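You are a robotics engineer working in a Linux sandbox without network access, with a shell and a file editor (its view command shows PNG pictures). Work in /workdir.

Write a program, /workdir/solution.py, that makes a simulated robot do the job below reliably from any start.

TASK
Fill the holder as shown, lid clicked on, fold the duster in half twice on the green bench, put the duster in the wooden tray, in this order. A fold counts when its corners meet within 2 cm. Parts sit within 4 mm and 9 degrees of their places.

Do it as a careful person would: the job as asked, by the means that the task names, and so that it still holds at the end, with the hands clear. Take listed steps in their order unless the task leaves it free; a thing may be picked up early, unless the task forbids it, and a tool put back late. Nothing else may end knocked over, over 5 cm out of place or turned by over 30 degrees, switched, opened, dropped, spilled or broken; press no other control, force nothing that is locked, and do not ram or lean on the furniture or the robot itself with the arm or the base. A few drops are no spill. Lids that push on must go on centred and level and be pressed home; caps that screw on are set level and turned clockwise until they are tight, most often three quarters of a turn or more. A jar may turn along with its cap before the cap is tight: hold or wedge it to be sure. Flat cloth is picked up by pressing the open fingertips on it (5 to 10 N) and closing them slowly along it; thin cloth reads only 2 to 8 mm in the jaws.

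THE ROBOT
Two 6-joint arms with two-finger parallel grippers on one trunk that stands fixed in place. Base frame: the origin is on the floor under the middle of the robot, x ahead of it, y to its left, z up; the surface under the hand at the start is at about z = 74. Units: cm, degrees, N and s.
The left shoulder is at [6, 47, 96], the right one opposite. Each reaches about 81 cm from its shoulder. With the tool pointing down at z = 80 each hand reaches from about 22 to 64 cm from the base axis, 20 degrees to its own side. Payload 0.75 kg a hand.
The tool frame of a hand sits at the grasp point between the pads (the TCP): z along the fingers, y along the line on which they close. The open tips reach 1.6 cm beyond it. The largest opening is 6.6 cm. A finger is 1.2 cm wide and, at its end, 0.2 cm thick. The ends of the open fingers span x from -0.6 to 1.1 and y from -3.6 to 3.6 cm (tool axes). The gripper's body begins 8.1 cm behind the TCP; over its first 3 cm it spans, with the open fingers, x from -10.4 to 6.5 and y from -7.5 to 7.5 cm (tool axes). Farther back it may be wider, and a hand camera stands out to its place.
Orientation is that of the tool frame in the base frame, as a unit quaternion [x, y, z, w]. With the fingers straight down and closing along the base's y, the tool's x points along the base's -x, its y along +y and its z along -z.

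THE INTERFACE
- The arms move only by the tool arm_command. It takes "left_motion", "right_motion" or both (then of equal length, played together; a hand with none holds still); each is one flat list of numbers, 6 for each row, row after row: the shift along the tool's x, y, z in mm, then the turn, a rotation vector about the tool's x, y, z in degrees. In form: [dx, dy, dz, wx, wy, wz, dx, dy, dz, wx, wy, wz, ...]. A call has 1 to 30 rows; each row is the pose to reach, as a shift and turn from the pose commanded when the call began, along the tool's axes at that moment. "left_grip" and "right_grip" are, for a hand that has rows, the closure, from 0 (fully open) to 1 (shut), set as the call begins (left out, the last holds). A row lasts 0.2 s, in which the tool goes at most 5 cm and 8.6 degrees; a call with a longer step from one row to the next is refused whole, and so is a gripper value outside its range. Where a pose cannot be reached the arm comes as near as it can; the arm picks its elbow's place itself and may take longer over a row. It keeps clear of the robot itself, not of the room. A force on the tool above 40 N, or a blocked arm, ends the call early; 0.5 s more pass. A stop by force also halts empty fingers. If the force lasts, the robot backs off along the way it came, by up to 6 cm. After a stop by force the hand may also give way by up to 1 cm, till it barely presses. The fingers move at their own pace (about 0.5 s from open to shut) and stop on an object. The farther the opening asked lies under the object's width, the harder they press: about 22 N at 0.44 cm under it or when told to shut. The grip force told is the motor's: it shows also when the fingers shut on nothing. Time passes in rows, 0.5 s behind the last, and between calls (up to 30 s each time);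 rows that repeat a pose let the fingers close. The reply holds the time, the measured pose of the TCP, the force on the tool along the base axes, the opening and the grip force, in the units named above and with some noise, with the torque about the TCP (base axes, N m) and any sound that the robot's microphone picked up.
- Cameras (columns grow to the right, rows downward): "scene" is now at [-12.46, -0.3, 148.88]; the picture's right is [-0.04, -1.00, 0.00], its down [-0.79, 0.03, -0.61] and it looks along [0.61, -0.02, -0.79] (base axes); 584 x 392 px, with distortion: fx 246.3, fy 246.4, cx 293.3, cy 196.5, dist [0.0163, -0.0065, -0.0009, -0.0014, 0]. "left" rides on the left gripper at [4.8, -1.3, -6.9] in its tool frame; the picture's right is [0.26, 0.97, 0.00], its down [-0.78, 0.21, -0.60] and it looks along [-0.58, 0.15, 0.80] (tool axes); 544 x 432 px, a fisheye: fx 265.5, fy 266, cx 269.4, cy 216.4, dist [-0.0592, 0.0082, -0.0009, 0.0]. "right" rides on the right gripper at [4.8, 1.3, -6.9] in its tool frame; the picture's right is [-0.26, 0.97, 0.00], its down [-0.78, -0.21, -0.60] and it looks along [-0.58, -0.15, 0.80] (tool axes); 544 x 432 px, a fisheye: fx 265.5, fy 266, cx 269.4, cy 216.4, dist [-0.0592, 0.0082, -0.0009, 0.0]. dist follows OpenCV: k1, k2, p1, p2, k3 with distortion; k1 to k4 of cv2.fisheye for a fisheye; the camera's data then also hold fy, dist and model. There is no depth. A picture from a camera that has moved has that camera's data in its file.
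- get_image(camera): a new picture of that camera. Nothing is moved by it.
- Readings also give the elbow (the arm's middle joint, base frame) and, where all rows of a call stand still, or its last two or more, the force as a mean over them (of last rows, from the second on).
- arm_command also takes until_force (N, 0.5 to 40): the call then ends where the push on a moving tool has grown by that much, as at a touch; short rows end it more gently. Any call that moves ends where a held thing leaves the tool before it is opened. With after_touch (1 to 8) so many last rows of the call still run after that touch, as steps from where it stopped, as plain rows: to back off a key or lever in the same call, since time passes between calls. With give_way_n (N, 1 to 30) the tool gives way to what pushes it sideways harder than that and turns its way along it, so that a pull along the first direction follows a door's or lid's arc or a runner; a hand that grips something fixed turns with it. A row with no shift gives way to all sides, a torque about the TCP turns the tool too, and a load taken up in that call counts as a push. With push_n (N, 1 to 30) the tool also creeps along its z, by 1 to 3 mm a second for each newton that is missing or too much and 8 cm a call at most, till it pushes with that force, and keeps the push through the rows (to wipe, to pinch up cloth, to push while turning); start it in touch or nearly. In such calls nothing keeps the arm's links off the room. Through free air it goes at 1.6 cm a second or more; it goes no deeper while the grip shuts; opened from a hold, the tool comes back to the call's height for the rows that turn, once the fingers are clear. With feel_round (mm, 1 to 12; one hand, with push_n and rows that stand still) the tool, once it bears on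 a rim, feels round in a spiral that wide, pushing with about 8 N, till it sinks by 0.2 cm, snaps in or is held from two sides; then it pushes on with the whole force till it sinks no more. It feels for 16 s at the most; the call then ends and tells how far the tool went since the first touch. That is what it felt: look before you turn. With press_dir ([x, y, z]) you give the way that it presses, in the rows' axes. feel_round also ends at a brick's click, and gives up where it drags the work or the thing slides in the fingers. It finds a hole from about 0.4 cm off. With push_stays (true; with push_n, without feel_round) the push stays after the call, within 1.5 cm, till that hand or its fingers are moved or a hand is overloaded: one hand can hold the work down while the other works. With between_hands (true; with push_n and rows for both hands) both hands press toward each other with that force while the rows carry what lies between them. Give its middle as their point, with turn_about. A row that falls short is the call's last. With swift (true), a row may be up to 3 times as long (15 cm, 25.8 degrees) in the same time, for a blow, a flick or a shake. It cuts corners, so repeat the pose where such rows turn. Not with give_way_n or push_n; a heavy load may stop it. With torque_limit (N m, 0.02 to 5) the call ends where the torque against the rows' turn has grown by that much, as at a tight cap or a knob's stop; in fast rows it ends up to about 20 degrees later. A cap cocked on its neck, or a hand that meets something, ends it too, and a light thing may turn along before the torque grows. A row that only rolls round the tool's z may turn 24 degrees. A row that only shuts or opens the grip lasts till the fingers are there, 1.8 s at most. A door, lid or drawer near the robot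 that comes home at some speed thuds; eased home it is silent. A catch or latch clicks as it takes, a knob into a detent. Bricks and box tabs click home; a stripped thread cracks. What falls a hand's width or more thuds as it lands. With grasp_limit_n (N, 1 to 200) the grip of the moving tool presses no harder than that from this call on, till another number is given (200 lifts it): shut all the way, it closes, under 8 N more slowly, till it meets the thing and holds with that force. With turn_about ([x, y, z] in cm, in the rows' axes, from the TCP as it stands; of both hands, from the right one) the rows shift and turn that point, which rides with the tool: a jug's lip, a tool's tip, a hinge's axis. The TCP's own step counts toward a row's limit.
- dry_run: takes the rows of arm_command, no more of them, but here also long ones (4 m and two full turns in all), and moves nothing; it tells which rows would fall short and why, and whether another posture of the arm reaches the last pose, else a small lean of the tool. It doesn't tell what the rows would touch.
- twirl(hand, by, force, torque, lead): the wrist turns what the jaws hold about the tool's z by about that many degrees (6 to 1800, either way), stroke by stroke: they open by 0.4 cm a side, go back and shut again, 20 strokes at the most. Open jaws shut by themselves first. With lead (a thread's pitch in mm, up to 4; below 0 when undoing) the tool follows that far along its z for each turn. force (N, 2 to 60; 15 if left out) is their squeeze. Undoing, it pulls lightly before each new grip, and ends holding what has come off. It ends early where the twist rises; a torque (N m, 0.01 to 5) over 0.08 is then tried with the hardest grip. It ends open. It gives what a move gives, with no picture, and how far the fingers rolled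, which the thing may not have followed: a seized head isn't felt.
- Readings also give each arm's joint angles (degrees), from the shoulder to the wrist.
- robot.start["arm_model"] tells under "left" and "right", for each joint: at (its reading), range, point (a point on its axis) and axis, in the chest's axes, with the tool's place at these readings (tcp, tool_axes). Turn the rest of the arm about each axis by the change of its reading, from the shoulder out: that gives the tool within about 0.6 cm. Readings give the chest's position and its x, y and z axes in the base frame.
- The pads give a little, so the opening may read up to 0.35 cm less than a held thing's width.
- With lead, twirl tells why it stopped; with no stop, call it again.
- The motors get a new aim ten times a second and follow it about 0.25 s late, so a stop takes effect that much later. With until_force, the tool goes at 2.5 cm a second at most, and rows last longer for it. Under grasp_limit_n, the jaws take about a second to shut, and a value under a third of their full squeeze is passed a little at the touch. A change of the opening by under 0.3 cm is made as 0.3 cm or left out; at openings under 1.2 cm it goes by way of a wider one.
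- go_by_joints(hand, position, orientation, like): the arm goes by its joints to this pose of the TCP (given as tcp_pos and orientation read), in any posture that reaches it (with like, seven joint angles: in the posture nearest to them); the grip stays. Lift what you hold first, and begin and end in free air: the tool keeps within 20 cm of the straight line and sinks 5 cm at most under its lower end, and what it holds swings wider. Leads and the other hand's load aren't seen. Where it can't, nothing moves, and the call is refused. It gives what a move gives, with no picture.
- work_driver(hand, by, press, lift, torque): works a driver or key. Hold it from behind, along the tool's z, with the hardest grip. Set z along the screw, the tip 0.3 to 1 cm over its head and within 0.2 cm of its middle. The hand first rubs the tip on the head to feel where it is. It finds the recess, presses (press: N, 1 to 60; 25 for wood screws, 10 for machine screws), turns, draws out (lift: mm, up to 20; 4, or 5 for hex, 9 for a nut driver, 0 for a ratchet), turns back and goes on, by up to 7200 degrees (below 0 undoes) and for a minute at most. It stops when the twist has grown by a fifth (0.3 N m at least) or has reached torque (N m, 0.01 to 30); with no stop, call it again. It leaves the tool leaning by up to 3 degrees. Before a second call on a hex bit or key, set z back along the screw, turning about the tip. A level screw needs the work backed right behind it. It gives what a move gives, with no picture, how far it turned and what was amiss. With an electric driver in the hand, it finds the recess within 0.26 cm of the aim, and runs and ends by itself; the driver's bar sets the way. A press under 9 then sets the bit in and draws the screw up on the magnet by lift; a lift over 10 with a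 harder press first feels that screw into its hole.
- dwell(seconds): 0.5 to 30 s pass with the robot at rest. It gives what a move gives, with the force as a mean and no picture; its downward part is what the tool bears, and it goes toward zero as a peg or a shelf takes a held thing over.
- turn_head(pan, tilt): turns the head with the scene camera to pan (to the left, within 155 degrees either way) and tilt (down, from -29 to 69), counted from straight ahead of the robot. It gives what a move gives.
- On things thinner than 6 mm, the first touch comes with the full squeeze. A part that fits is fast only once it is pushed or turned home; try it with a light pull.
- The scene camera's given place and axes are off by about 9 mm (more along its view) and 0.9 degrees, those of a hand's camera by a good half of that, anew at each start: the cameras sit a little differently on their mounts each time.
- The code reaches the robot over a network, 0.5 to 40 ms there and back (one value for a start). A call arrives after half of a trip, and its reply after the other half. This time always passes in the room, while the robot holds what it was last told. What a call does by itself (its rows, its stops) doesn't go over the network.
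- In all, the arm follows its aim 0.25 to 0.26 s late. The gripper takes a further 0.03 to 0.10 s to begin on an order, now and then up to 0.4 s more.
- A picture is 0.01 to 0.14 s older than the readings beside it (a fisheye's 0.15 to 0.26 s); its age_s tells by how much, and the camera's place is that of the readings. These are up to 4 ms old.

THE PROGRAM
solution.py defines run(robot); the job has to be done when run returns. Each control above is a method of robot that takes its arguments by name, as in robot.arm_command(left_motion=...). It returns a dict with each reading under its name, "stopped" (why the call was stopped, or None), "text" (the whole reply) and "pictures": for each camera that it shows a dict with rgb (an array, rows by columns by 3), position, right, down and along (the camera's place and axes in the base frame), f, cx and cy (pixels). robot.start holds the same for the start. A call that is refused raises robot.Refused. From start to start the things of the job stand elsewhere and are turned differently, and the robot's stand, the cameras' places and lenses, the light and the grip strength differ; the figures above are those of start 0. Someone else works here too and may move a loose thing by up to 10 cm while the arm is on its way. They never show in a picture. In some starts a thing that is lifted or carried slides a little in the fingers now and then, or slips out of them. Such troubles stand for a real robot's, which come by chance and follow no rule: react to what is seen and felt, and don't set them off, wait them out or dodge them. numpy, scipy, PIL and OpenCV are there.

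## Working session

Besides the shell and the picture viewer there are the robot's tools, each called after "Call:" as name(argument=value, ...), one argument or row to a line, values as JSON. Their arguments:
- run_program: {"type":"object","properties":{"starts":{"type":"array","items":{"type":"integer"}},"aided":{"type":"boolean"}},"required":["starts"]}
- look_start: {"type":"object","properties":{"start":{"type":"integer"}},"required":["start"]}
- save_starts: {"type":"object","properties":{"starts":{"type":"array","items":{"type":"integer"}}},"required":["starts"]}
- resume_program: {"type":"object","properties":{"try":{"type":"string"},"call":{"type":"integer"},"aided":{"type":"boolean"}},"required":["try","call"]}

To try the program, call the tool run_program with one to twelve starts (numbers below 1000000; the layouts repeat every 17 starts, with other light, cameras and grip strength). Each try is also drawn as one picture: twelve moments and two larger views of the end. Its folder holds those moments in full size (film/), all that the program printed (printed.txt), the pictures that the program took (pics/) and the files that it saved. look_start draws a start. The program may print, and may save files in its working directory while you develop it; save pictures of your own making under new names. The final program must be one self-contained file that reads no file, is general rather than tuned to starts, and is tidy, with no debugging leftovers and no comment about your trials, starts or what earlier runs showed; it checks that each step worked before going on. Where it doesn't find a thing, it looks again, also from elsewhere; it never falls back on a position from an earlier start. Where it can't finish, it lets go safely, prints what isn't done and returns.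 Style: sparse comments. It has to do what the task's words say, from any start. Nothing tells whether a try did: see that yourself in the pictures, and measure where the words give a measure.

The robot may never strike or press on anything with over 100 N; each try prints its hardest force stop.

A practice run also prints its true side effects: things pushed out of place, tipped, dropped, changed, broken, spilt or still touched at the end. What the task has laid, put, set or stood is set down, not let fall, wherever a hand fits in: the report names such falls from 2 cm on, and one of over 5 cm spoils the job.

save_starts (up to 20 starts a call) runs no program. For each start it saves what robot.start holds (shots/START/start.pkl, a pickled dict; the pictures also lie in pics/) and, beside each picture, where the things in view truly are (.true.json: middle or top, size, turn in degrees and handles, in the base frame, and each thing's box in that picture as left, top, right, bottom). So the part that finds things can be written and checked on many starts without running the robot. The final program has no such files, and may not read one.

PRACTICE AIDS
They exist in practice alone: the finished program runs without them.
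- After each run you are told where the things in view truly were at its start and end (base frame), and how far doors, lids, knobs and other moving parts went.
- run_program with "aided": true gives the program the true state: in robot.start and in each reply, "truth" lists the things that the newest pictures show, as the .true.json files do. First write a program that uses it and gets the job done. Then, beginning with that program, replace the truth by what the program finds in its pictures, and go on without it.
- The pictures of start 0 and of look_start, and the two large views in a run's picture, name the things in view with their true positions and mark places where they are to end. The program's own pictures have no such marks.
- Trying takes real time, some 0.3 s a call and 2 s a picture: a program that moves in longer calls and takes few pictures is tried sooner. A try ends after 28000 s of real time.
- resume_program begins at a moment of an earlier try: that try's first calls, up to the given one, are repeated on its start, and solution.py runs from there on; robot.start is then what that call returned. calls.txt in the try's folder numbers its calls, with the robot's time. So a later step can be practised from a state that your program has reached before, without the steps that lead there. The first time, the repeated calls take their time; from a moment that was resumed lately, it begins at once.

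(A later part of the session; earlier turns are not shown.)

```bash
cd /workdir; ls; wc -l src/*.py; cat mk.sh; cat src/core.py
```

```text
anchor.py
ba.py
camlib.py
colstat.py
crops.py
errfit.py
fric.py
grip.py
kin.py
lib.py
mk.sh
mont.py
pics
prof.py
runs
shots
show.py
solution.py
src
start0
t1.py
t10.py
t11.py
t12.py
t13.py
t14.py
t15.py
t16.py
t17.py
t18.py
t19.py
t2.py
t20.py
t21.py
t3.py
t4.py
t5.py
t6.py
t7.py
t8.py
t9.py
tab.py
tri.py
  204 src/cell.py
  256 src/core.py
   34 src/dev.py
  286 src/fill.py
  101 src/survey.py
   40 src/t_cloth1.py
   27 src/t_fill.py
   17 src/t_hand.py
   24 src/t_model.py
   22 src/t_mot.py
  520 src/vision.py
 1531 total
cd /workdir/src; cat core.py vision.py survey.py cell.py fill.py $(ls cloth.py 2>/dev/null) dev.py $1.py > ../solution.py; cd ..; python -c "import solution"
"""Fills the polish holder, folds the duster twice and lays it in the tray (cm, degrees, N)."""
import cv2
import numpy as np
from scipy.spatial.transform import Rotation

BENCH = 74.0
AHEAD, LEFT, UP = np.eye(3)
OPEN = 6.6
TIP = 1.65


class Trouble(Exception):
    """A step that could not be done."""


class Setback(Trouble):
    """A step that went wrong and is worth another try."""


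# ---------------------------------------------------------------- geometry

def turn(vector):
    return cv2.Rodrigues(np.radians(np.asarray(vector, float)))[0]


def turn_of(matrix):
    return Rotation.from_matrix(matrix).as_rotvec(degrees=True)


def unit(v):
    v = np.asarray(v, float)
    return v / (np.linalg.norm(v, axis=-1, keepdims=True) + 1e-12)


def heading(v):
    return float(np.degrees(np.arctan2(v[1], v[0])))


def wrap(angle, period=360.0):
    return (angle + period / 2) % period - period / 2


class Pose:
    def __init__(self, p=(0, 0, 0), R=None):
        self.p = np.array(p, float)
        self.R = np.eye(3) if R is None else np.array(R, float)

    def __matmul__(self, other):
        return Pose(self(other.p), self.R @ other.R)

    def __call__(self, points):
        return np.asarray(points, float) @ self.R.T + self.p

    def inverse(self):
        return Pose(-self.R.T @ self.p, self.R.T)

    def shifted(self, shift):
        return Pose(self.p + shift, self.R)

    def at_height(self, z):
        return Pose([self.p[0], self.p[1], z], self.R)

    def nudged(self, x):
        return Pose(self.p + x[:3], turn(x[3:6]) @ self.R)

    def toward(self, other, share):
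        spin = turn_of(other.R @ self.R.T)
        return Pose(self.p + share * (other.p - self.p), turn(share * spin) @ self.R)

    def gap(self, other):
        return np.linalg.norm(other.p - self.p), np.linalg.norm(turn_of(other.R @ self.R.T))


def standing(x, y, yaw=0.0, z=BENCH):
    return Pose([x, y, z], turn([0, 0, yaw]))


def downward(yaw=0.0, lean=0.0):
    """Tool axes with the fingers down, the camera facing yaw and the tips swung that way by lean."""
    return turn([0, 0, yaw]) @ turn([0, -lean, 0]) @ np.diag([-1.0, 1.0, -1.0])


def line(a, b, step=3.0):
    far, spin = a.gap(b)
    n = int(max(1, np.ceil(far / step), np.ceil(spin / 5.5)))
    return [a.toward(b, (i + 1) / n) for i in range(n)]


# ---------------------------------------------------------------- arms

JOINTS = [0, 1, 3, 4, 5, 6]
DEAD_BAND = np.array([0.27, 0.63, 0.38, 0.04, 0.04, 0.28])
SAG = np.array([0.0, -0.27, 0.0, 0.0, 0.0, 0.0])


class Arm:
    """Kinematics of one arm, with the joint and camera offsets that calibration finds."""

    def __init__(self, start, side):
        model = start["arm_model"][side]
        chest = Pose(start["chest position"], np.array(start["chest axes"]).T)
        self.side = side
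        self.zero = np.array(model["at"])[JOINTS]
        self.limits = np.array(model["range"])[JOINTS]
        self.points = chest(np.array(model["point"])[JOINTS])
        self.axes = unit(np.array(model["axis"])[JOINTS] @ chest.R.T)
        tool_axes = Rotation.from_matrix(np.array(model["tool_axes"]).T).as_matrix()
        self.tool = chest @ Pose(model["tcp"], tool_axes)
        self.shoulder = self.points[1]
        self.offsets = np.zeros(6)
        self.lag = np.zeros(6)
        self.read(start)
        self.mount = self.forward(self.q).inverse() @ camera_pose(start["pictures"][side])
        self.eye = self.mount

    def read(self, reply):
        side = self.side
        told = Pose(reply[side + "_tcp_pos"], Rotation.from_quat(reply[side + "_orientation"]).as_matrix())
        self.q = self.solve(told, np.array(reply[side + "_joint angles"])[JOINTS])[0]
        self.width = reply[side + "_width"]
        self.force = np.array(reply.get(side + "_mean force", reply[side + "_wrist_force"]))

    def chain(self, q):
        frame, axes, points = Pose(), [], []
        for axis, point, angle in zip(self.axes, self.points, q - self.zero):
            axes.append(frame.R @ axis)
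            points.append(frame(point))
            R = turn(axis * angle)
            frame = frame @ Pose(point - R @ point, R)
        return frame @ self.tool, np.array(axes), np.array(points)

    def forward(self, q):
        return self.chain(q)[0]

    def solve(self, goal, q):
        q = np.array(q, float)
        for _ in range(40):
            pose, axes, points = self.chain(q)
            J = np.c_[np.cross(axes, pose.p - points), 10 * axes].T
            error = np.r_[goal.p - pose.p, 10 * np.radians(turn_of(goal.R @ pose.R.T))]
            if np.abs(error).max() < 2e-3:
                return q, True
            step = np.degrees(np.linalg.solve(J.T @ J + 0.02 * np.eye(6), J.T @ error))
            q += step * min(1.0, 20.0 / np.abs(step).max())
        return q, False

    @property
    def pose(self):
        return self.forward(self.q + self.offsets)

    def posture(self, pose, seed=None, easy=False):
        """Joint readings that put the tool at pose, or None; easy leaves room for corrections."""
        if seed is None:
            waist = heading(pose.p - self.shoulder) - heading(self.tool.p - self.shoulder)
            seed = np.array([self.zero[0] + waist * self.axes[0][2], 25, 85, 0, 70, 0.0])
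            seed[5] = wrap(turn_of(self.forward(seed).R.T @ pose.R)[2] * (self.axes[5] @ self.tool.R[:, 2]))
        q, found = self.solve(pose, seed + self.offsets)
        q = q - self.offsets
        spare = np.array([8, 4, 8, 12, 12, 12]) if easy else 1.5
        inside = (q > self.limits[:, 0] + spare).all() and (q < self.limits[:, 1] - spare).all()
        return q if found and inside and q[2] > (26 if easy else 9) and q[4] > (18 if easy else 8) else None

    def joint_path(self, poses, q=None):
        path, q = [], self.q if q is None else q
        for pose in poses:
            q = self.posture(pose, q)
            if q is None:
                raise Trouble(f"the {self.side} hand can't reach {pose.p.round(1)}")
            path.append(q)
        return path

    def rows(self, path, settle):
        """Rows that lead each joint by its dead band, so that the tool itself follows the path."""
        base = self.forward(self.q + self.lag + SAG).inverse()
        last, lead, aims = self.q, np.zeros(6), []
        for q in path:
            lead = np.where(np.abs(q - last) > 0.02, np.sign(q - last) * DEAD_BAND, lead)
            aims.append(q + lead)
            last = q
        if settle:
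            aims += [aims[-1], aims[-1], last]
        steps = [base @ self.forward(aim + SAG) for aim in aims]
        self.aim = aims[-1]
        return [float(v) for s in steps for v in np.r_[10 * s.p, turn_of(s.R)]]


def camera_pose(picture):
    axes = np.array([picture["right"], picture["down"], picture["along"]]).T
    return Pose(picture["position"], Rotation.from_matrix(axes).as_matrix())


class Rig:
    def __init__(self, robot):
        self.robot = robot
        self.left, self.right = Arm(robot.start, "left"), Arm(robot.start, "right")
        self.arms = (self.left, self.right)
        self.heard = ""

    def call(self, control, **arguments):
        try:
            reply = getattr(self.robot, control)(**arguments)
        except self.robot.Refused as refusal:
            raise Trouble(f"{control} was refused: {refusal}")
        for arm in self.arms:
            arm.read(reply)
        self.heard += str(reply.get("heard") or "")
        return reply

    def play(self, paths, settle=True, pressing=False, **options):
        """Runs joint paths of equal length; pressing keeps what the arms fell short as their lag."""
        count = len(next(iter(paths.values())))
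        for first in range(0, count, 26):
            final = first + 26 >= count
            motions = {arm.side + "_motion": arm.rows(path[first:first + 26], settle and final)
                       for arm, path in paths.items()}
            before = {arm: arm.q for arm in paths}
            reply = self.call("arm_command", **motions, **options)
            for arm, path in paths.items():
                if reply["stopped"]:
                    arm.lag = np.clip(arm.q - before[arm], -DEAD_BAND, DEAD_BAND)
                elif pressing or not (settle and final):
                    arm.lag = arm.aim - arm.q
                else:
                    arm.lag = np.clip(0.4 * (arm.aim - arm.q), -0.2, 0.2)
            if reply["stopped"]:
                break
        return reply

    def follow(self, arm, poses, step=3.0, **options):
        path, last = [], arm.pose
        for pose in poses:
            path += line(last, pose, step)
            last = pose
        return self.play({arm: arm.joint_path(path)}, **options)

    def go(self, arm, *poses, within=None, **options):
        before = arm.force
        reply = self.follow(arm, poses, **options)
        for _ in range(4 if within else 0):
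            far, spin = arm.pose.gap(poses[-1])
            if reply["stopped"] or far + spin / 8 < within or np.linalg.norm(arm.force - before) > 8:
                break
            reply = self.follow(arm, poses[-1:])
        return reply

    def grip(self, arm, width, rows=1, **options):
        closure = float(np.clip(1 - width / OPEN, 0, 1))
        return self.call("arm_command", **{arm.side + "_motion": [0.0] * 6 * rows, arm.side + "_grip": closure},
                         **options)

    def push(self, arm, force, rows, **options):
        """Bears straight down with that force while the rows stand still."""
        down = [float(v) for v in -UP @ arm.pose.R]
        reply = self.call("arm_command", **{arm.side + "_motion": [0.0] * 6 * rows}, push_n=force, press_dir=down, **options)
        arm.lag = np.zeros(6)
        return reply
```

```bash
cd /workdir; cat src/vision.py
```

```text
# ---------------------------------------------------------------- pictures

# Ranges of log(red/green), log(green/blue) and log(green), each counted from the bench's own colour.
COLOURS = {
    "green": ((-0.2, 0.07), (-0.12, 0.12), (-0.8, 0.5)),
    "yellow": ((0.12, 0.5), (0.27, 3.0), (-0.3, 2.0)),
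    "red": ((0.4, 3.0), (-0.25, 0.08), (-2.0, 0.6)),
    "walnut": ((0.22, 0.5), (-0.08, 0.1), (-0.65, 0.2)),
    "umber": ((0.2, 0.6), (-0.1, 0.22), (-3.0, -0.6)),
    "amber": ((0.45, 1.0), (0.22, 1.5), (-1.3, 0.2)),
    "cream": ((0.11, 0.32), (-0.03, 0.26), (-0.4, 2.0)),
    "straw": ((0.18, 0.4), (0.2, 0.48), (-0.6, 2.0)),
    "beech": ((0.3, 0.56), (0.1, 0.32), (-1.1, 0.7)),
    "black": ((0.0, 0.26), (-0.22, 0.12), (-3.0, -0.85)),
    "grey": ((0.04, 0.2), (-0.26, -0.08), (-1.3, 0.3)),
    "paper": ((0.06, 0.32), (-0.3, -0.03), (0.25, 2.0)),
}

# The finger on the +y side with the jaws shut: corners of its sections, from the tip to the carriage.
FINGER = [((-0.19, 0.78), (0.0, 0.23), TIP), ((-1.45, 1.5), (0.33, 1.85), -1.8), ((-2.15, 1.9), (0.52, 2.55), -3.75),
          ((-2.5, 2.75), (0.6, 2.7), -4.7), ((-2.6, 2.9), (0.6, 2.7), -5.3), ((-2.1, 2.2), (0.6, 2.7), -6.6)]
FINGER_LINES = [((-0.19, -0.01, TIP), (-1.8, 0.43, -2.8), (0, 1, 0)),
                ((0.77, 0.23, TIP), (1.68, 2.11, -2.8), (-0.5, -1, 0)),
                ((-0.15, -0.01, TIP), (0.8, -0.01, TIP), (0, 0, -1))]


def sample(image, pixels, how=cv2.INTER_LINEAR):
    flat = np.asarray(pixels, np.float32).reshape(-1, 2)
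    grid = np.zeros((len(flat) // 512 + 1, 512, 2), np.float32)
    grid.reshape(-1, 2)[:len(flat)] = flat
    values = cv2.remap(image, grid, None, how).reshape(-1, *image.shape[2:])
    return values[:len(flat)].reshape(pixels.shape[:-1] + image.shape[2:])


class View:
    """One picture, with its lens, its colours and the pixels that the hand leaves free."""

    def __init__(self, picture, arm=None):
        self.lens = picture
        self.told = self.pose = camera_pose(picture)
        self.arm = arm
        rgb = np.ascontiguousarray(picture["rgb"], np.uint8)
        lab = cv2.cvtColor(rgb.astype(np.float32) / 255, cv2.COLOR_RGB2LAB)
        self.lab = cv2.GaussianBlur(lab * np.float32([1.5, 1.5, 1.5]), (0, 0), 0.6)
        logs = np.log(cv2.GaussianBlur(rgb.astype(np.float32), (0, 0), 0.7) + 12)
        self.tones = np.dstack([logs[..., 0] - logs[..., 1], logs[..., 1] - logs[..., 2], logs[..., 1]])
        self.maps = {}
        self.lit = np.ones(rgb.shape[:2], np.uint8)
        if arm:
            self.width, self.q = arm.width, arm.q
            rows, columns = np.indices(self.lit.shape)
            radius = np.hypot(columns - picture["cx"], rows - picture["cy"])
            rim = np.percentile(radius[rgb.max(2) > 45], 99.5)
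            self.lit = (radius < rim).astype(np.uint8)
        self.free = self.lit
        self.refresh()
        self.tones -= self.bench_tone()

    def refresh(self):
        if not self.arm:
            return
        self.tool = self.arm.forward(self.q + self.arm.offsets)
        self.pose = self.tool @ self.arm.eye
        hidden = np.zeros_like(self.lit)
        for side in (-1, 1):
            rings = [np.array([[x, side * (y + self.width / 2), z] for x in xs for y in ys]) for xs, ys, z in FINGER]
            for a, b in zip(rings, rings[1:]):
                for s in np.arange(4) / 4:
                    piece = np.r_[a + s * (b - a), a + (s + 0.25) * (b - a)]
                    cv2.fillConvexPoly(hidden, cv2.convexHull(self.project(self.tool(piece)).astype(np.int32)), 1)
        self.free = self.lit & (1 - cv2.dilate(hidden, np.ones((7, 7), np.uint8)))

    def bench_tone(self):
        spots = np.mgrid[25:95:0.7, -65:65:0.7, BENCH:BENCH + 1].reshape(3, -1).T
        pixels = self.project(spots)
        tones = sample(self.tones, pixels[self.sees(pixels)])
        if len(tones) < 50:
            tones = self.tones[self.free > 0]
        unlike = tones[:, 0] + np.maximum(0, np.abs(tones[:, 1] - 0.17) - 0.15) + np.maximum(0, 4.2 - tones[:, 2])
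        tone = np.median(tones[unlike <= np.percentile(unlike, 12)], 0)
        for _ in range(4):
            near = (np.abs(tones - tone) < (0.07, 0.07, 0.5)).all(1)
            tone = np.median(tones[near], 0) if near.any() else tone
        return tone

    def project(self, points):
        x, y, z = np.moveaxis((points - self.pose.p) @ self.pose.R, -1, 0)
        k = self.lens["dist"]
        if self.lens["model"] == "fisheye":
            radius = np.hypot(x, y) + 1e-9
            angle = np.minimum(np.arctan2(radius, z), 1.8)
            a2 = angle * angle
            gain = angle * (1 + a2 * (k[0] + a2 * (k[1] + a2 * (k[2] + a2 * k[3])))) / radius
            x, y = x * gain, y * gain
        else:
            z = np.maximum(z, 0.5 * np.hypot(x, y))
            x, y = x / z, y / z
            r2 = x * x + y * y
            gain = 1 + r2 * (k[0] + r2 * k[1])
            x, y = (x * gain + 2 * k[2] * x * y + k[3] * (r2 + 2 * x * x),
                    y * gain + 2 * k[3] * x * y + k[2] * (r2 + 2 * y * y))
        return np.stack([x * self.lens["f"] + self.lens["cx"], y * self.lens["fy"] + self.lens["cy"]], -1)

    def on_plane(self, points, z):
        """Where the lines of sight through the points meet the level z."""
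        rays = points - self.pose.p
        return self.pose.p + rays * (z - self.pose.p[2]) / rays[..., 2:]

    def sees(self, pixels):
        return sample(self.free, pixels, cv2.INTER_NEAREST) > 0

    def likeness(self, colours):
        """How well each pixel fits one of the colours named, from 0 to 1."""
        if colours not in self.maps:
            fits = []
            for name in colours.split():
                low, high = np.float32(COLOURS[name]).T
                beyond = np.maximum(0, np.maximum(low - self.tones, self.tones - high)) / np.float32([0.045, 0.05, 0.15])
                fits.append(np.exp(-(beyond ** 2).sum(2)))
            self.maps[colours] = np.max(fits, 0)
        return self.maps[colours]


# ---------------------------------------------------------------- shapes

class Body:
    """A rigid thing. Its surface is given as points, its edges as points with the face beside them."""

    symmetry = halo = last_seen = None

    def __init__(self, name):
        self.name = name
        self.pose = None
        self.skin_rows, self.edge_rows, self.colours = [], [], []

    def colour_index(self, colours):
        if colours not in self.colours:
            self.colours.append(colours)
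        return self.colours.index(colours)

    def add_skin(self, points, normals, colours):
        index = np.full(len(points), self.colour_index(colours))
        self.skin_rows.append(np.c_[points, np.broadcast_to(normals, points.shape), index])

    def add_edge(self, points, tangents, inward, normals, colours):
        vectors = [np.broadcast_to(v, points.shape) for v in (tangents, inward, normals)]
        self.edge_rows.append(np.column_stack([points, *vectors, np.full(len(points), self.colour_index(colours))]))

    def add_border(self, corners, normal, colours, spacing, sign=1):
        """Straight edges round a face, or with sign -1 round a hole in it."""
        corners = np.array(corners, float)
        for a, b in zip(corners, np.roll(corners, -1, 0)):
            n = max(2, int(np.linalg.norm(b - a) / spacing))
            inward = unit(np.cross(normal, b - a))
            inward *= sign * np.sign(inward @ (corners.mean(0) - a))
            self.add_edge(a + np.outer((np.arange(n) + 1) / (n + 1), b - a), unit(b - a), inward, normal, colours)

    def add_block(self, half_x, half_y, height, top, sides, spacing):
        foot = np.array([[half_x, half_y, 0], [-half_x, half_y, 0], [-half_x, -half_y, 0], [half_x, -half_y, 0]])
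        self.add_border(foot + height * UP, UP, top, spacing)
        for a, b in zip(foot, np.roll(foot, -1, 0)) if sides else ():
            self.add_border([a, b, b + height * UP, a + height * UP], unit(a + b), sides, spacing)

    def finish(self):
        self.skin, self.edges = np.vstack(self.skin_rows), np.vstack(self.edge_rows)

    def contour(self, eye):
        """The edges seen from eye, in the body's own frame."""
        facing = (unit(eye - self.edges[:, :3]) * self.edges[:, 9:12]).sum(1)
        return self.edges[facing > 0.12]

    def surround(self, R, rays):
        """Points just outside the outline, where the bench is expected to show."""
        if self.halo is not None:
            return self.halo @ R.T
        axis = R[:, 2]
        across = unit(np.cross(axis, rays))[:, None]
        ahead = unit(np.cross(rays, across[:, 0]))[:, None]
        levels = np.linspace(0, self.height, 5)[:, None] * axis
        wide = 1.2 * self.radius + 0.5
        long = wide * np.abs(rays @ axis)[:, None, None] + 0.5
        return np.concatenate([levels + wide * across, levels - wide * across,
                               levels[-1] + long * ahead, levels[0] - long * ahead], 1)

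    def depth_outside(self, points):
        """Roughly how far points in the body's own frame lie outside it."""
        across = np.abs(points[..., :2]) - self.half
        along = np.abs(points[..., 2] - self.height / 2) - self.height / 2
        beyond = np.concatenate([across, along[..., None]], -1)
        return np.linalg.norm(np.maximum(beyond, 0), axis=-1) + np.minimum(beyond.max(-1), 0)

    def solid(self):
        """Points all through the body."""
        r = self.radius
        points = np.mgrid[-r:r:7j, -r:r:7j, 0:self.height:9j].reshape(3, -1).T
        return points[self.depth_outside(points) < 0.25]

    def hides(self, points, eye):
        rays = points[:, None] + unit(eye - points)[:, None] * (0.2 + 16 * np.linspace(0, 1, 36)[:, None] ** 1.6)
        return (self.depth_outside(self.pose.inverse()(rays)) < -0.04).any(1)


def ring(n):
    angles = (np.arange(n) + 0.5) * 2 * np.pi / n
    out = np.c_[np.cos(angles), np.sin(angles), np.zeros(n)]
    return out, np.cross(UP, out)


class Turned(Body):
    """A round thing, from its profile: rows of radius, height and the colours up to the next row."""

    def __init__(self, name, profile):
        super().__init__(name)
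        self.radii, self.levels = np.array([row[:2] for row in profile], float).T
        self.radius, self.height = self.radii.max(), self.levels.max()
        self.bands = []
        for i, (r0, z0, colours) in enumerate(profile[:-1]):
            if not colours:
                continue
            r1, z1 = profile[i + 1][:2]
            length = np.hypot(r1 - r0, z1 - z0)
            dr, dz = (r1 - r0) / length, (z1 - z0) / length
            self.bands.append((r0, z0, dr, dz, length, self.colour_index(colours)))
            for r, z, sign, neighbour in ((r0, z0, 1, profile[i - 1]), (r1, z1, -1, profile[i + 1])):
                if r > 0 and neighbour[2] != colours:
                    out, along = ring(int(12 + 14 * r))
                    self.add_edge(r * out + z * UP, along, sign * (dr * out + dz * UP), dz * out - dr * UP, colours)
            n = int(np.ceil(length / 1.0))
            for s in (np.arange(n) + 0.5) * length / n:
                out = ring(int(4 + 4 * (r0 + s * dr)))[0]
                self.add_skin((r0 + s * dr) * out + (z0 + s * dz) * UP, dz * out - dr * UP, colours)
        self.finish()

    def contour(self, eye):
        rows = [super().contour(eye)]
        for r0, z0, dr, dz, length, index in self.bands:
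            cosine = (r0 + dr * (eye[2] - z0) / (dz + 1e-9)) / np.hypot(*eye[:2])
            if abs(cosine) > 0.92 or length < 0.6:
                continue
            s = np.arange(0.2, length - 0.1, 0.3)[:, None]
            for angle in np.arctan2(eye[1], eye[0]) + np.array([-1, 1]) * np.arccos(cosine):
                out = np.array([np.cos(angle), np.sin(angle), 0])
                normal, along = dz * out - dr * UP, dr * out + dz * UP
                rest = np.tile(np.r_[along, -normal, normal, index], (len(s), 1))
                rows.append(np.c_[r0 * out + z0 * UP + s * along, rest])
        return np.vstack(rows)

    def depth_outside(self, points):
        z = points[..., 2]
        across = np.hypot(points[..., 0], points[..., 1]) - np.interp(z, self.levels[:-1], self.radii[:-1])
        along = np.abs(z - self.height / 2) - self.height / 2
        return np.hypot(np.maximum(across, 0), np.maximum(along, 0)) + np.minimum(np.maximum(across, along), 0)


class Eased(Body):
    """A square block with rounded edges, given by their centre lines; only its outline is sharp enough to fit."""

    symmetry = 90

    def add_rounds(self, points, tangent, faces, colours):
        for yaw in range(0, 360, 90):
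            R = turn([0, 0, yaw])
            self.add_edge(np.array(points) @ R.T, R @ tangent, R @ faces[0], R @ faces[1], colours)

    def contour(self, eye):
        rows = self.edges
        ray = unit(eye - rows[:, :3])
        outline = (ray * rows[:, 6:9]).sum(1) * (ray * rows[:, 9:12]).sum(1) < 0
        rows, out = rows[outline], unit(np.cross(rows[:, 3:6], ray))[outline]
        out *= np.sign((out * (rows[:, 6:9] + rows[:, 9:12])).sum(1))[:, None]
        points = rows[:, :3] - self.depth_outside(rows[:, :3])[:, None] * out
        return np.c_[points, rows[:, 3:6], -out, out, rows[:, 12]]


class Stick(Eased):
    half, radius, height = (0.8, 0.8), 0.8, 6.2

    def __init__(self, name, colours):
        super().__init__(name)
        self.add_rounds([[0.62, 0.62, z] for z in np.arange(0.4, 5.9, 0.25)], UP, (AHEAD, LEFT), colours)
        for z, face in ((0.18, -UP), (6.02, UP)):
            self.add_rounds([[0.62, y, z] for y in np.linspace(-0.5, 0.5, 7)], LEFT, (AHEAD, face), colours)
        side = np.array([[0.8, y, z] for y in (-0.35, 0.35) for z in np.arange(0.6, 6, 1.0)])
        for yaw in range(0, 360, 90):
            self.add_skin(side @ turn([0, 0, yaw]).T, turn([0, 0, yaw]) @ AHEAD, colours)
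        self.add_skin(0.45 * ring(4)[0] + self.height * UP, UP, colours)
        self.finish()


class Holder(Body):
    """The block's +y end has the tin's socket; its +x side is the far one in the leaflet."""

    symmetry, half, height = 360, (4.0, 11.5), 2.38
    sockets = {"tin": (0, 7.6, 2.7), "bottle": (0, 0.8, 1.9), "brush": (0, -4.6, 1.5),
               "pale stick": (-2.1, -9.4, 0.9), "dark stick": (2.1, -9.4, 0.9)}

    def __init__(self):
        super().__init__("holder")
        self.add_block(*self.half, self.height, "walnut", None, 0.4)
        top = np.mgrid[-3.3:3.4:1.1, -10.8:10.9:1.2, self.height:self.height + 1].reshape(3, -1).T
        for name, (x, y, r) in self.sockets.items():
            centre = np.array([x, y, self.height])
            if "stick" in name:
                self.add_border(centre + r * 2 ** 0.5 * ring(4)[0], UP, "walnut", 0.25, -1)
            else:
                out, along = ring(int(12 + 14 * r))
                self.add_edge(centre + r * out, along, out, UP, "walnut")
            self.add_skin(centre + 0.5 * r * ring(10)[0], UP, "umber walnut" if r > 2 else "umber")
            top = top[np.linalg.norm(top - centre, axis=1) > r + 0.4]
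        self.add_skin(top, UP, "walnut")
        self.finish()
        self.halo = halo(4.9, 12.4, self.height)


class Tray(Eased):
    half, height, floor = (12.5, 12.5), 3.0, 0.5

    def __init__(self):
        super().__init__("tray")
        for x, z, face in ((12.22, 2.7, UP), (11.93, 0.54, -UP)):
            self.add_rounds([[x, y, z] for y in np.linspace(-10.5, 10.5, 31)], LEFT, (AHEAD, face), "beech walnut umber")
        self.add_skin(np.mgrid[-11.5:11.6:2.3, -11.5:11.6:2.3, 2.5:3].reshape(3, -1).T, UP, "beech umber walnut")
        self.finish()
        self.halo = halo(14.0, 14.0, 1.5)


class Leaflet(Body):
    """An A3 card that leans back; its frame lies in the middle of its foot."""

    slope, height = np.array([0.451, 0.0, 0.892]), 26.6

    def __init__(self):
        super().__init__("leaflet")
        normal, side = np.array([-0.892, 0.0, 0.451]), np.array([0.0, 1.0, 0.0])
        corners = [21 * side, -21 * side, 29.7 * self.slope - 21 * side, 29.7 * self.slope + 21 * side]
        self.add_border(corners, normal, "paper", 1.0)
        self.add_skin(np.array([s * self.slope + y * side for s in (1, 2, 9, 16, 28) for y in range(-20, 21, 2)]), normal, "paper")
        self.finish()
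        self.halo = np.array([[-1.5, y, 0] for y in range(-20, 21, 2)] + [[x, y, 0] for x in range(0, 12) for y in (-23, 23)])

    def depth_outside(self, points):
        x, y, z = np.moveaxis(points, -1, 0)
        return np.max([0.451 * z - 0.892 * x, np.abs(y) - 21, z - self.height], 0)


def halo(half_x, half_y, z):
    """Points just outside a block, where the bench is expected to show."""
    xs, ys = np.arange(-half_x, half_x, 1.0), np.arange(-half_y, half_y, 1.0)
    return np.array([[s * x, s * half_y, z] for x in xs for s in (-1, 1)] + [[s * half_x, s * y, z] for y in ys for s in (-1, 1)])


class Fingers(Body):
    """The outline of both fingers, in the tool frame."""

    def __init__(self, width):
        super().__init__("fingers")
        for side in (-1, 1):
            for a, b, inward in FINGER_LINES:
                a, b = (np.array([x, side * (y + width / 2), z]) for x, y, z in (a, b))
                n = int(5 * np.linalg.norm(b - a))
                points = a + np.outer((np.arange(n) + 1) / (n + 1), b - a)
                self.add_edge(points, unit(b - a), np.multiply(inward, (1, side, 1)), UP, "black grey")
        self.edges = np.vstack(self.edge_rows)

    def contour(self, eye):
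        return self.edges


def make_parts():
    return [
        Turned("tin", [(2.6, 0, None), (2.6, 1.27, "red beech"), (2.6, 2.9, None), (2.6, 4.05, None),
                       (2.35, 4.2, "yellow"), (0, 4.2, None)]),
        Turned("lid", [(2.85, -0.05, "red"), (2.85, 1.04, None), (2.75, 1.2, "red walnut"), (0, 1.2, None)]),
        Turned("bottle", [(1.8, 0.15, "umber black amber"), (1.8, 1.95, "cream"), (1.8, 5.22, "amber"),
                          (1.8, 6.0, "amber"), (0.85, 7.5, None), (1.02, 7.8, "black"), (1.02, 9.35, None),
                          (1.0, 9.4, "grey black"), (0, 9.4, None)]),
        Turned("brush", [(1.38, 0.2, "beech umber"), (1.4, 2.35, "beech umber"), (0.84, 5.05, "beech umber"),
                         (1.11, 6.58, None), (1.11, 8.22, "cream straw"), (1.39, 11.2, "cream"), (0, 11.2, None)]),
        Stick("dark stick", "umber walnut"),
        Stick("pale stick", "straw cream"),
    ]


# ---------------------------------------------------------------- finding and fitting

def appearance(body, R, places, views, others=()):
    """For each place: how well the body shows there, turned by R (1 at best), and how much of it is in view."""
    points, normals, index = body.skin[:, :3] @ R.T, body.skin[:, 3:6] @ R.T, body.skin[:, 6]
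    gains, weights = np.zeros(len(places)), np.zeros(len(places))
    for view in views:
        free = view.free & (1 - covered(view, others))
        ray = unit(view.pose.p - places - points.mean(0))
        facing = np.maximum(ray @ normals.T - 0.1, 0)
        pixels = view.project(places[:, None] + points)
        weight = facing * sample(free, pixels, cv2.INTER_NEAREST) / (facing.sum(1)[:, None] + 1e-6)
        fit = np.zeros(weight.shape)
        for i, colours in enumerate(body.colours):
            fit[:, index == i] = sample(view.likeness(colours), pixels[:, index == i])
        share = weight.sum(1)
        pixels = view.project(places[:, None] + body.surround(R, ray))
        around = sample(free, pixels, cv2.INTER_NEAREST)
        clutter = (around * (1 - sample(view.likeness("green"), pixels))).sum(1)
        gains += (weight * (2 * fit - 1)).sum(1) - 0.7 * share * (clutter + 0.5) / (around.sum(1) + 1)
        weights += share
    return gains / (weights + 0.15 * len(views) ** 0.5), weights


def covered(view, bodies):
    mask = np.zeros_like(view.free)
    for body in bodies:
        points = body.pose(np.r_[body.skin[:, :3], body.edges[:, :3]])
        cv2.fillConvexPoly(mask, cv2.convexHull(view.project(points).astype(np.int32)), 1)
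    return mask


def search(body, views, xs, ys, turns, z=BENCH, others=()):
    """The best score and pose of the body on a grid of places, for any of the rotations given."""
    places = np.array([[x, y, z] for x in xs for y in ys])
    best = (-np.inf, None)
    for R in turns:
        scores = appearance(body, R, places, views, others)[0]
        if scores.max() > best[0]:
            best = (scores.max(), Pose(places[scores.argmax()], R))
    return best


def spun(body, pose, yaw):
    """The pose turned about the upright through the body's middle."""
    middle = body.height / 2 * UP
    R = turn([0, 0, yaw]) @ pose.R
    return Pose(pose(middle) - R @ middle, R)


def search_near(body, views, pose, reach, step, yaws=(0,), others=()):
    offsets = np.arange(-reach, reach + step / 2, step)
    found = [search(body, views, p.p[0] + offsets, p.p[1] + offsets, [p.R], p.p[2], others)
             for p in (spun(body, pose, yaw) for yaw in yaws)]
    return max(found, key=lambda pair: pair[0])


def best_fit(fits):
    return max(fits, key=lambda fit: fit.merit)


def match_edges(body, pose, view, reach, others):
    """Pairs the body's visible edge points with the picture's edges within reach pixels."""
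    rows = body.contour(pose.inverse()(view.pose.p))
    points = pose(rows[:, :3])
    pixels = view.project(points)
    own = isinstance(body, Fingers)
    keep = sample(view.lit if own else view.free, pixels, cv2.INTER_NEAREST) > 0
    for other in others:
        keep[keep] = ~other.hides(points[keep], view.pose.p)
    if isinstance(body, Turned):
        before, body.pose = body.pose, pose
        keep[keep] = ~body.hides(points[keep], view.pose.p)
        body.pose = before
    rows, points, pixels = rows[keep], points[keep], pixels[keep]
    along = unit(view.project(points + 0.01 * rows[:, 3:6] @ pose.R.T) - pixels)
    across = np.c_[-along[:, 1], along[:, 0]]
    across *= np.sign((across * (view.project(points + 0.01 * rows[:, 6:9] @ pose.R.T) - pixels)).sum(1))[:, None]
    steps = np.arange(-reach - 1.0, reach + 1.1, 0.5)
    track = pixels[:, None] + across[:, None] * steps[:, None]
    profile = sum(sample(view.lab, track + k * along[:, None]) for k in (-1.2, 0, 1.2)) / 3
    slope = np.linalg.norm(profile[:, 2:] - profile[:, :-2], axis=2)
    steps, track = steps[1:-1], track[:, 1:-1]
    fit = np.zeros(slope.shape)
    for i, colours in enumerate(body.colours):
        mine = rows[:, 12] == i
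        fit[mine] = sample(view.likeness(colours), track[mine] + 2 * across[mine, None])
    peak = np.zeros(slope.shape, bool)
    peak[:, 1:-1] = (slope[:, 1:-1] >= slope[:, :-2]) & (slope[:, 1:-1] > slope[:, 2:])
    peak &= sample(view.lit if own else view.free, track, cv2.INTER_NEAREST) > 0
    merit = peak * (slope > 3) * np.sqrt(slope) * (0.25 + fit) * np.exp(-0.5 * (steps / reach) ** 2)
    n, i = np.arange(len(rows)), np.clip(merit.argmax(1), 1, len(steps) - 2)
    a, b, c = slope[n, i - 1], slope[n, i], slope[n, i + 1]
    found = merit[n, i] > 0
    offset = steps[i] + 0.25 * (a - c) / np.minimum(a - 2 * b + c, -1e-6)
    weight = np.minimum(b / 10, 1) * (0.3 + 0.7 * fit[n, i])
    return rows[found, :3], (pixels + across * offset[:, None])[found], across[found], weight[found], len(rows)


class Fit:
    """A body's pose fitted to the edges in views; spread is how far it may stray (cm and degrees)."""

    def __init__(self, body, views, guess, spread, reaches=(6, 4, 2.5, 2), others=(), pivot=(0, 0, 0), start=None):
        stiffness = np.diag(1 / np.square(spread))
        pose = start or guess
        nearest = min(np.linalg.norm(pose(body.edges[:, :3].mean(0)) - view.pose.p) for view in views)
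        zoom = 1.0 if isinstance(body, Fingers) else np.clip(14 / nearest, 1.0, 1.6)
        for reach in zoom * np.array(reaches):
            matches = [match_edges(body, pose, view, reach, others) for view in views]
            for _ in range(4):
                J, misses, weights = self.equations(pose, pivot, views, matches)
                scale = max(0.5, reach / 4)
                weights = weights / (1 + (misses / scale) ** 2) / (2.5 * scale) ** 2
                self.information = J.T @ (J * weights[:, None])
                strayed = np.r_[pose(pivot) - guess(pivot), turn_of(pose.R @ guess.R.T)]
                x = -np.linalg.solve(self.information + stiffness, J.T @ (weights * misses) + stiffness @ strayed)
                R = turn(x[3:]) @ pose.R
                pose = Pose(pose(pivot) + x[:3] - R @ pivot, R)
        self.pose = pose
        self.expected = sum(match[4] for match in matches)
        self.support = (np.abs(misses) < zoom).sum() / max(self.expected, 25)
        self.merit = (1 / (1 + (2 * misses / zoom) ** 2)).sum() / max(self.expected, 25)
        self.doubt = np.sqrt(np.diag(np.linalg.inv(self.information + stiffness)))

    @staticmethod
    def equations(pose, pivot, views, matches):
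        blocks = []
        for view, (local, pixels, across, weight, _) in zip(views, matches):
            points = pose(local)
            now = view.project(points)
            slope = np.column_stack([((view.project(points + 1e-3 * e) - now) * across).sum(1) / 1e-3 for e in np.eye(3)])
            spin = np.radians(np.cross(points - pose(pivot), slope))
            blocks.append(np.c_[slope, spin, ((now - pixels) * across).sum(1), weight])
        table = np.vstack(blocks)
        return table[:, :6], table[:, 6], table[:, 7]
```

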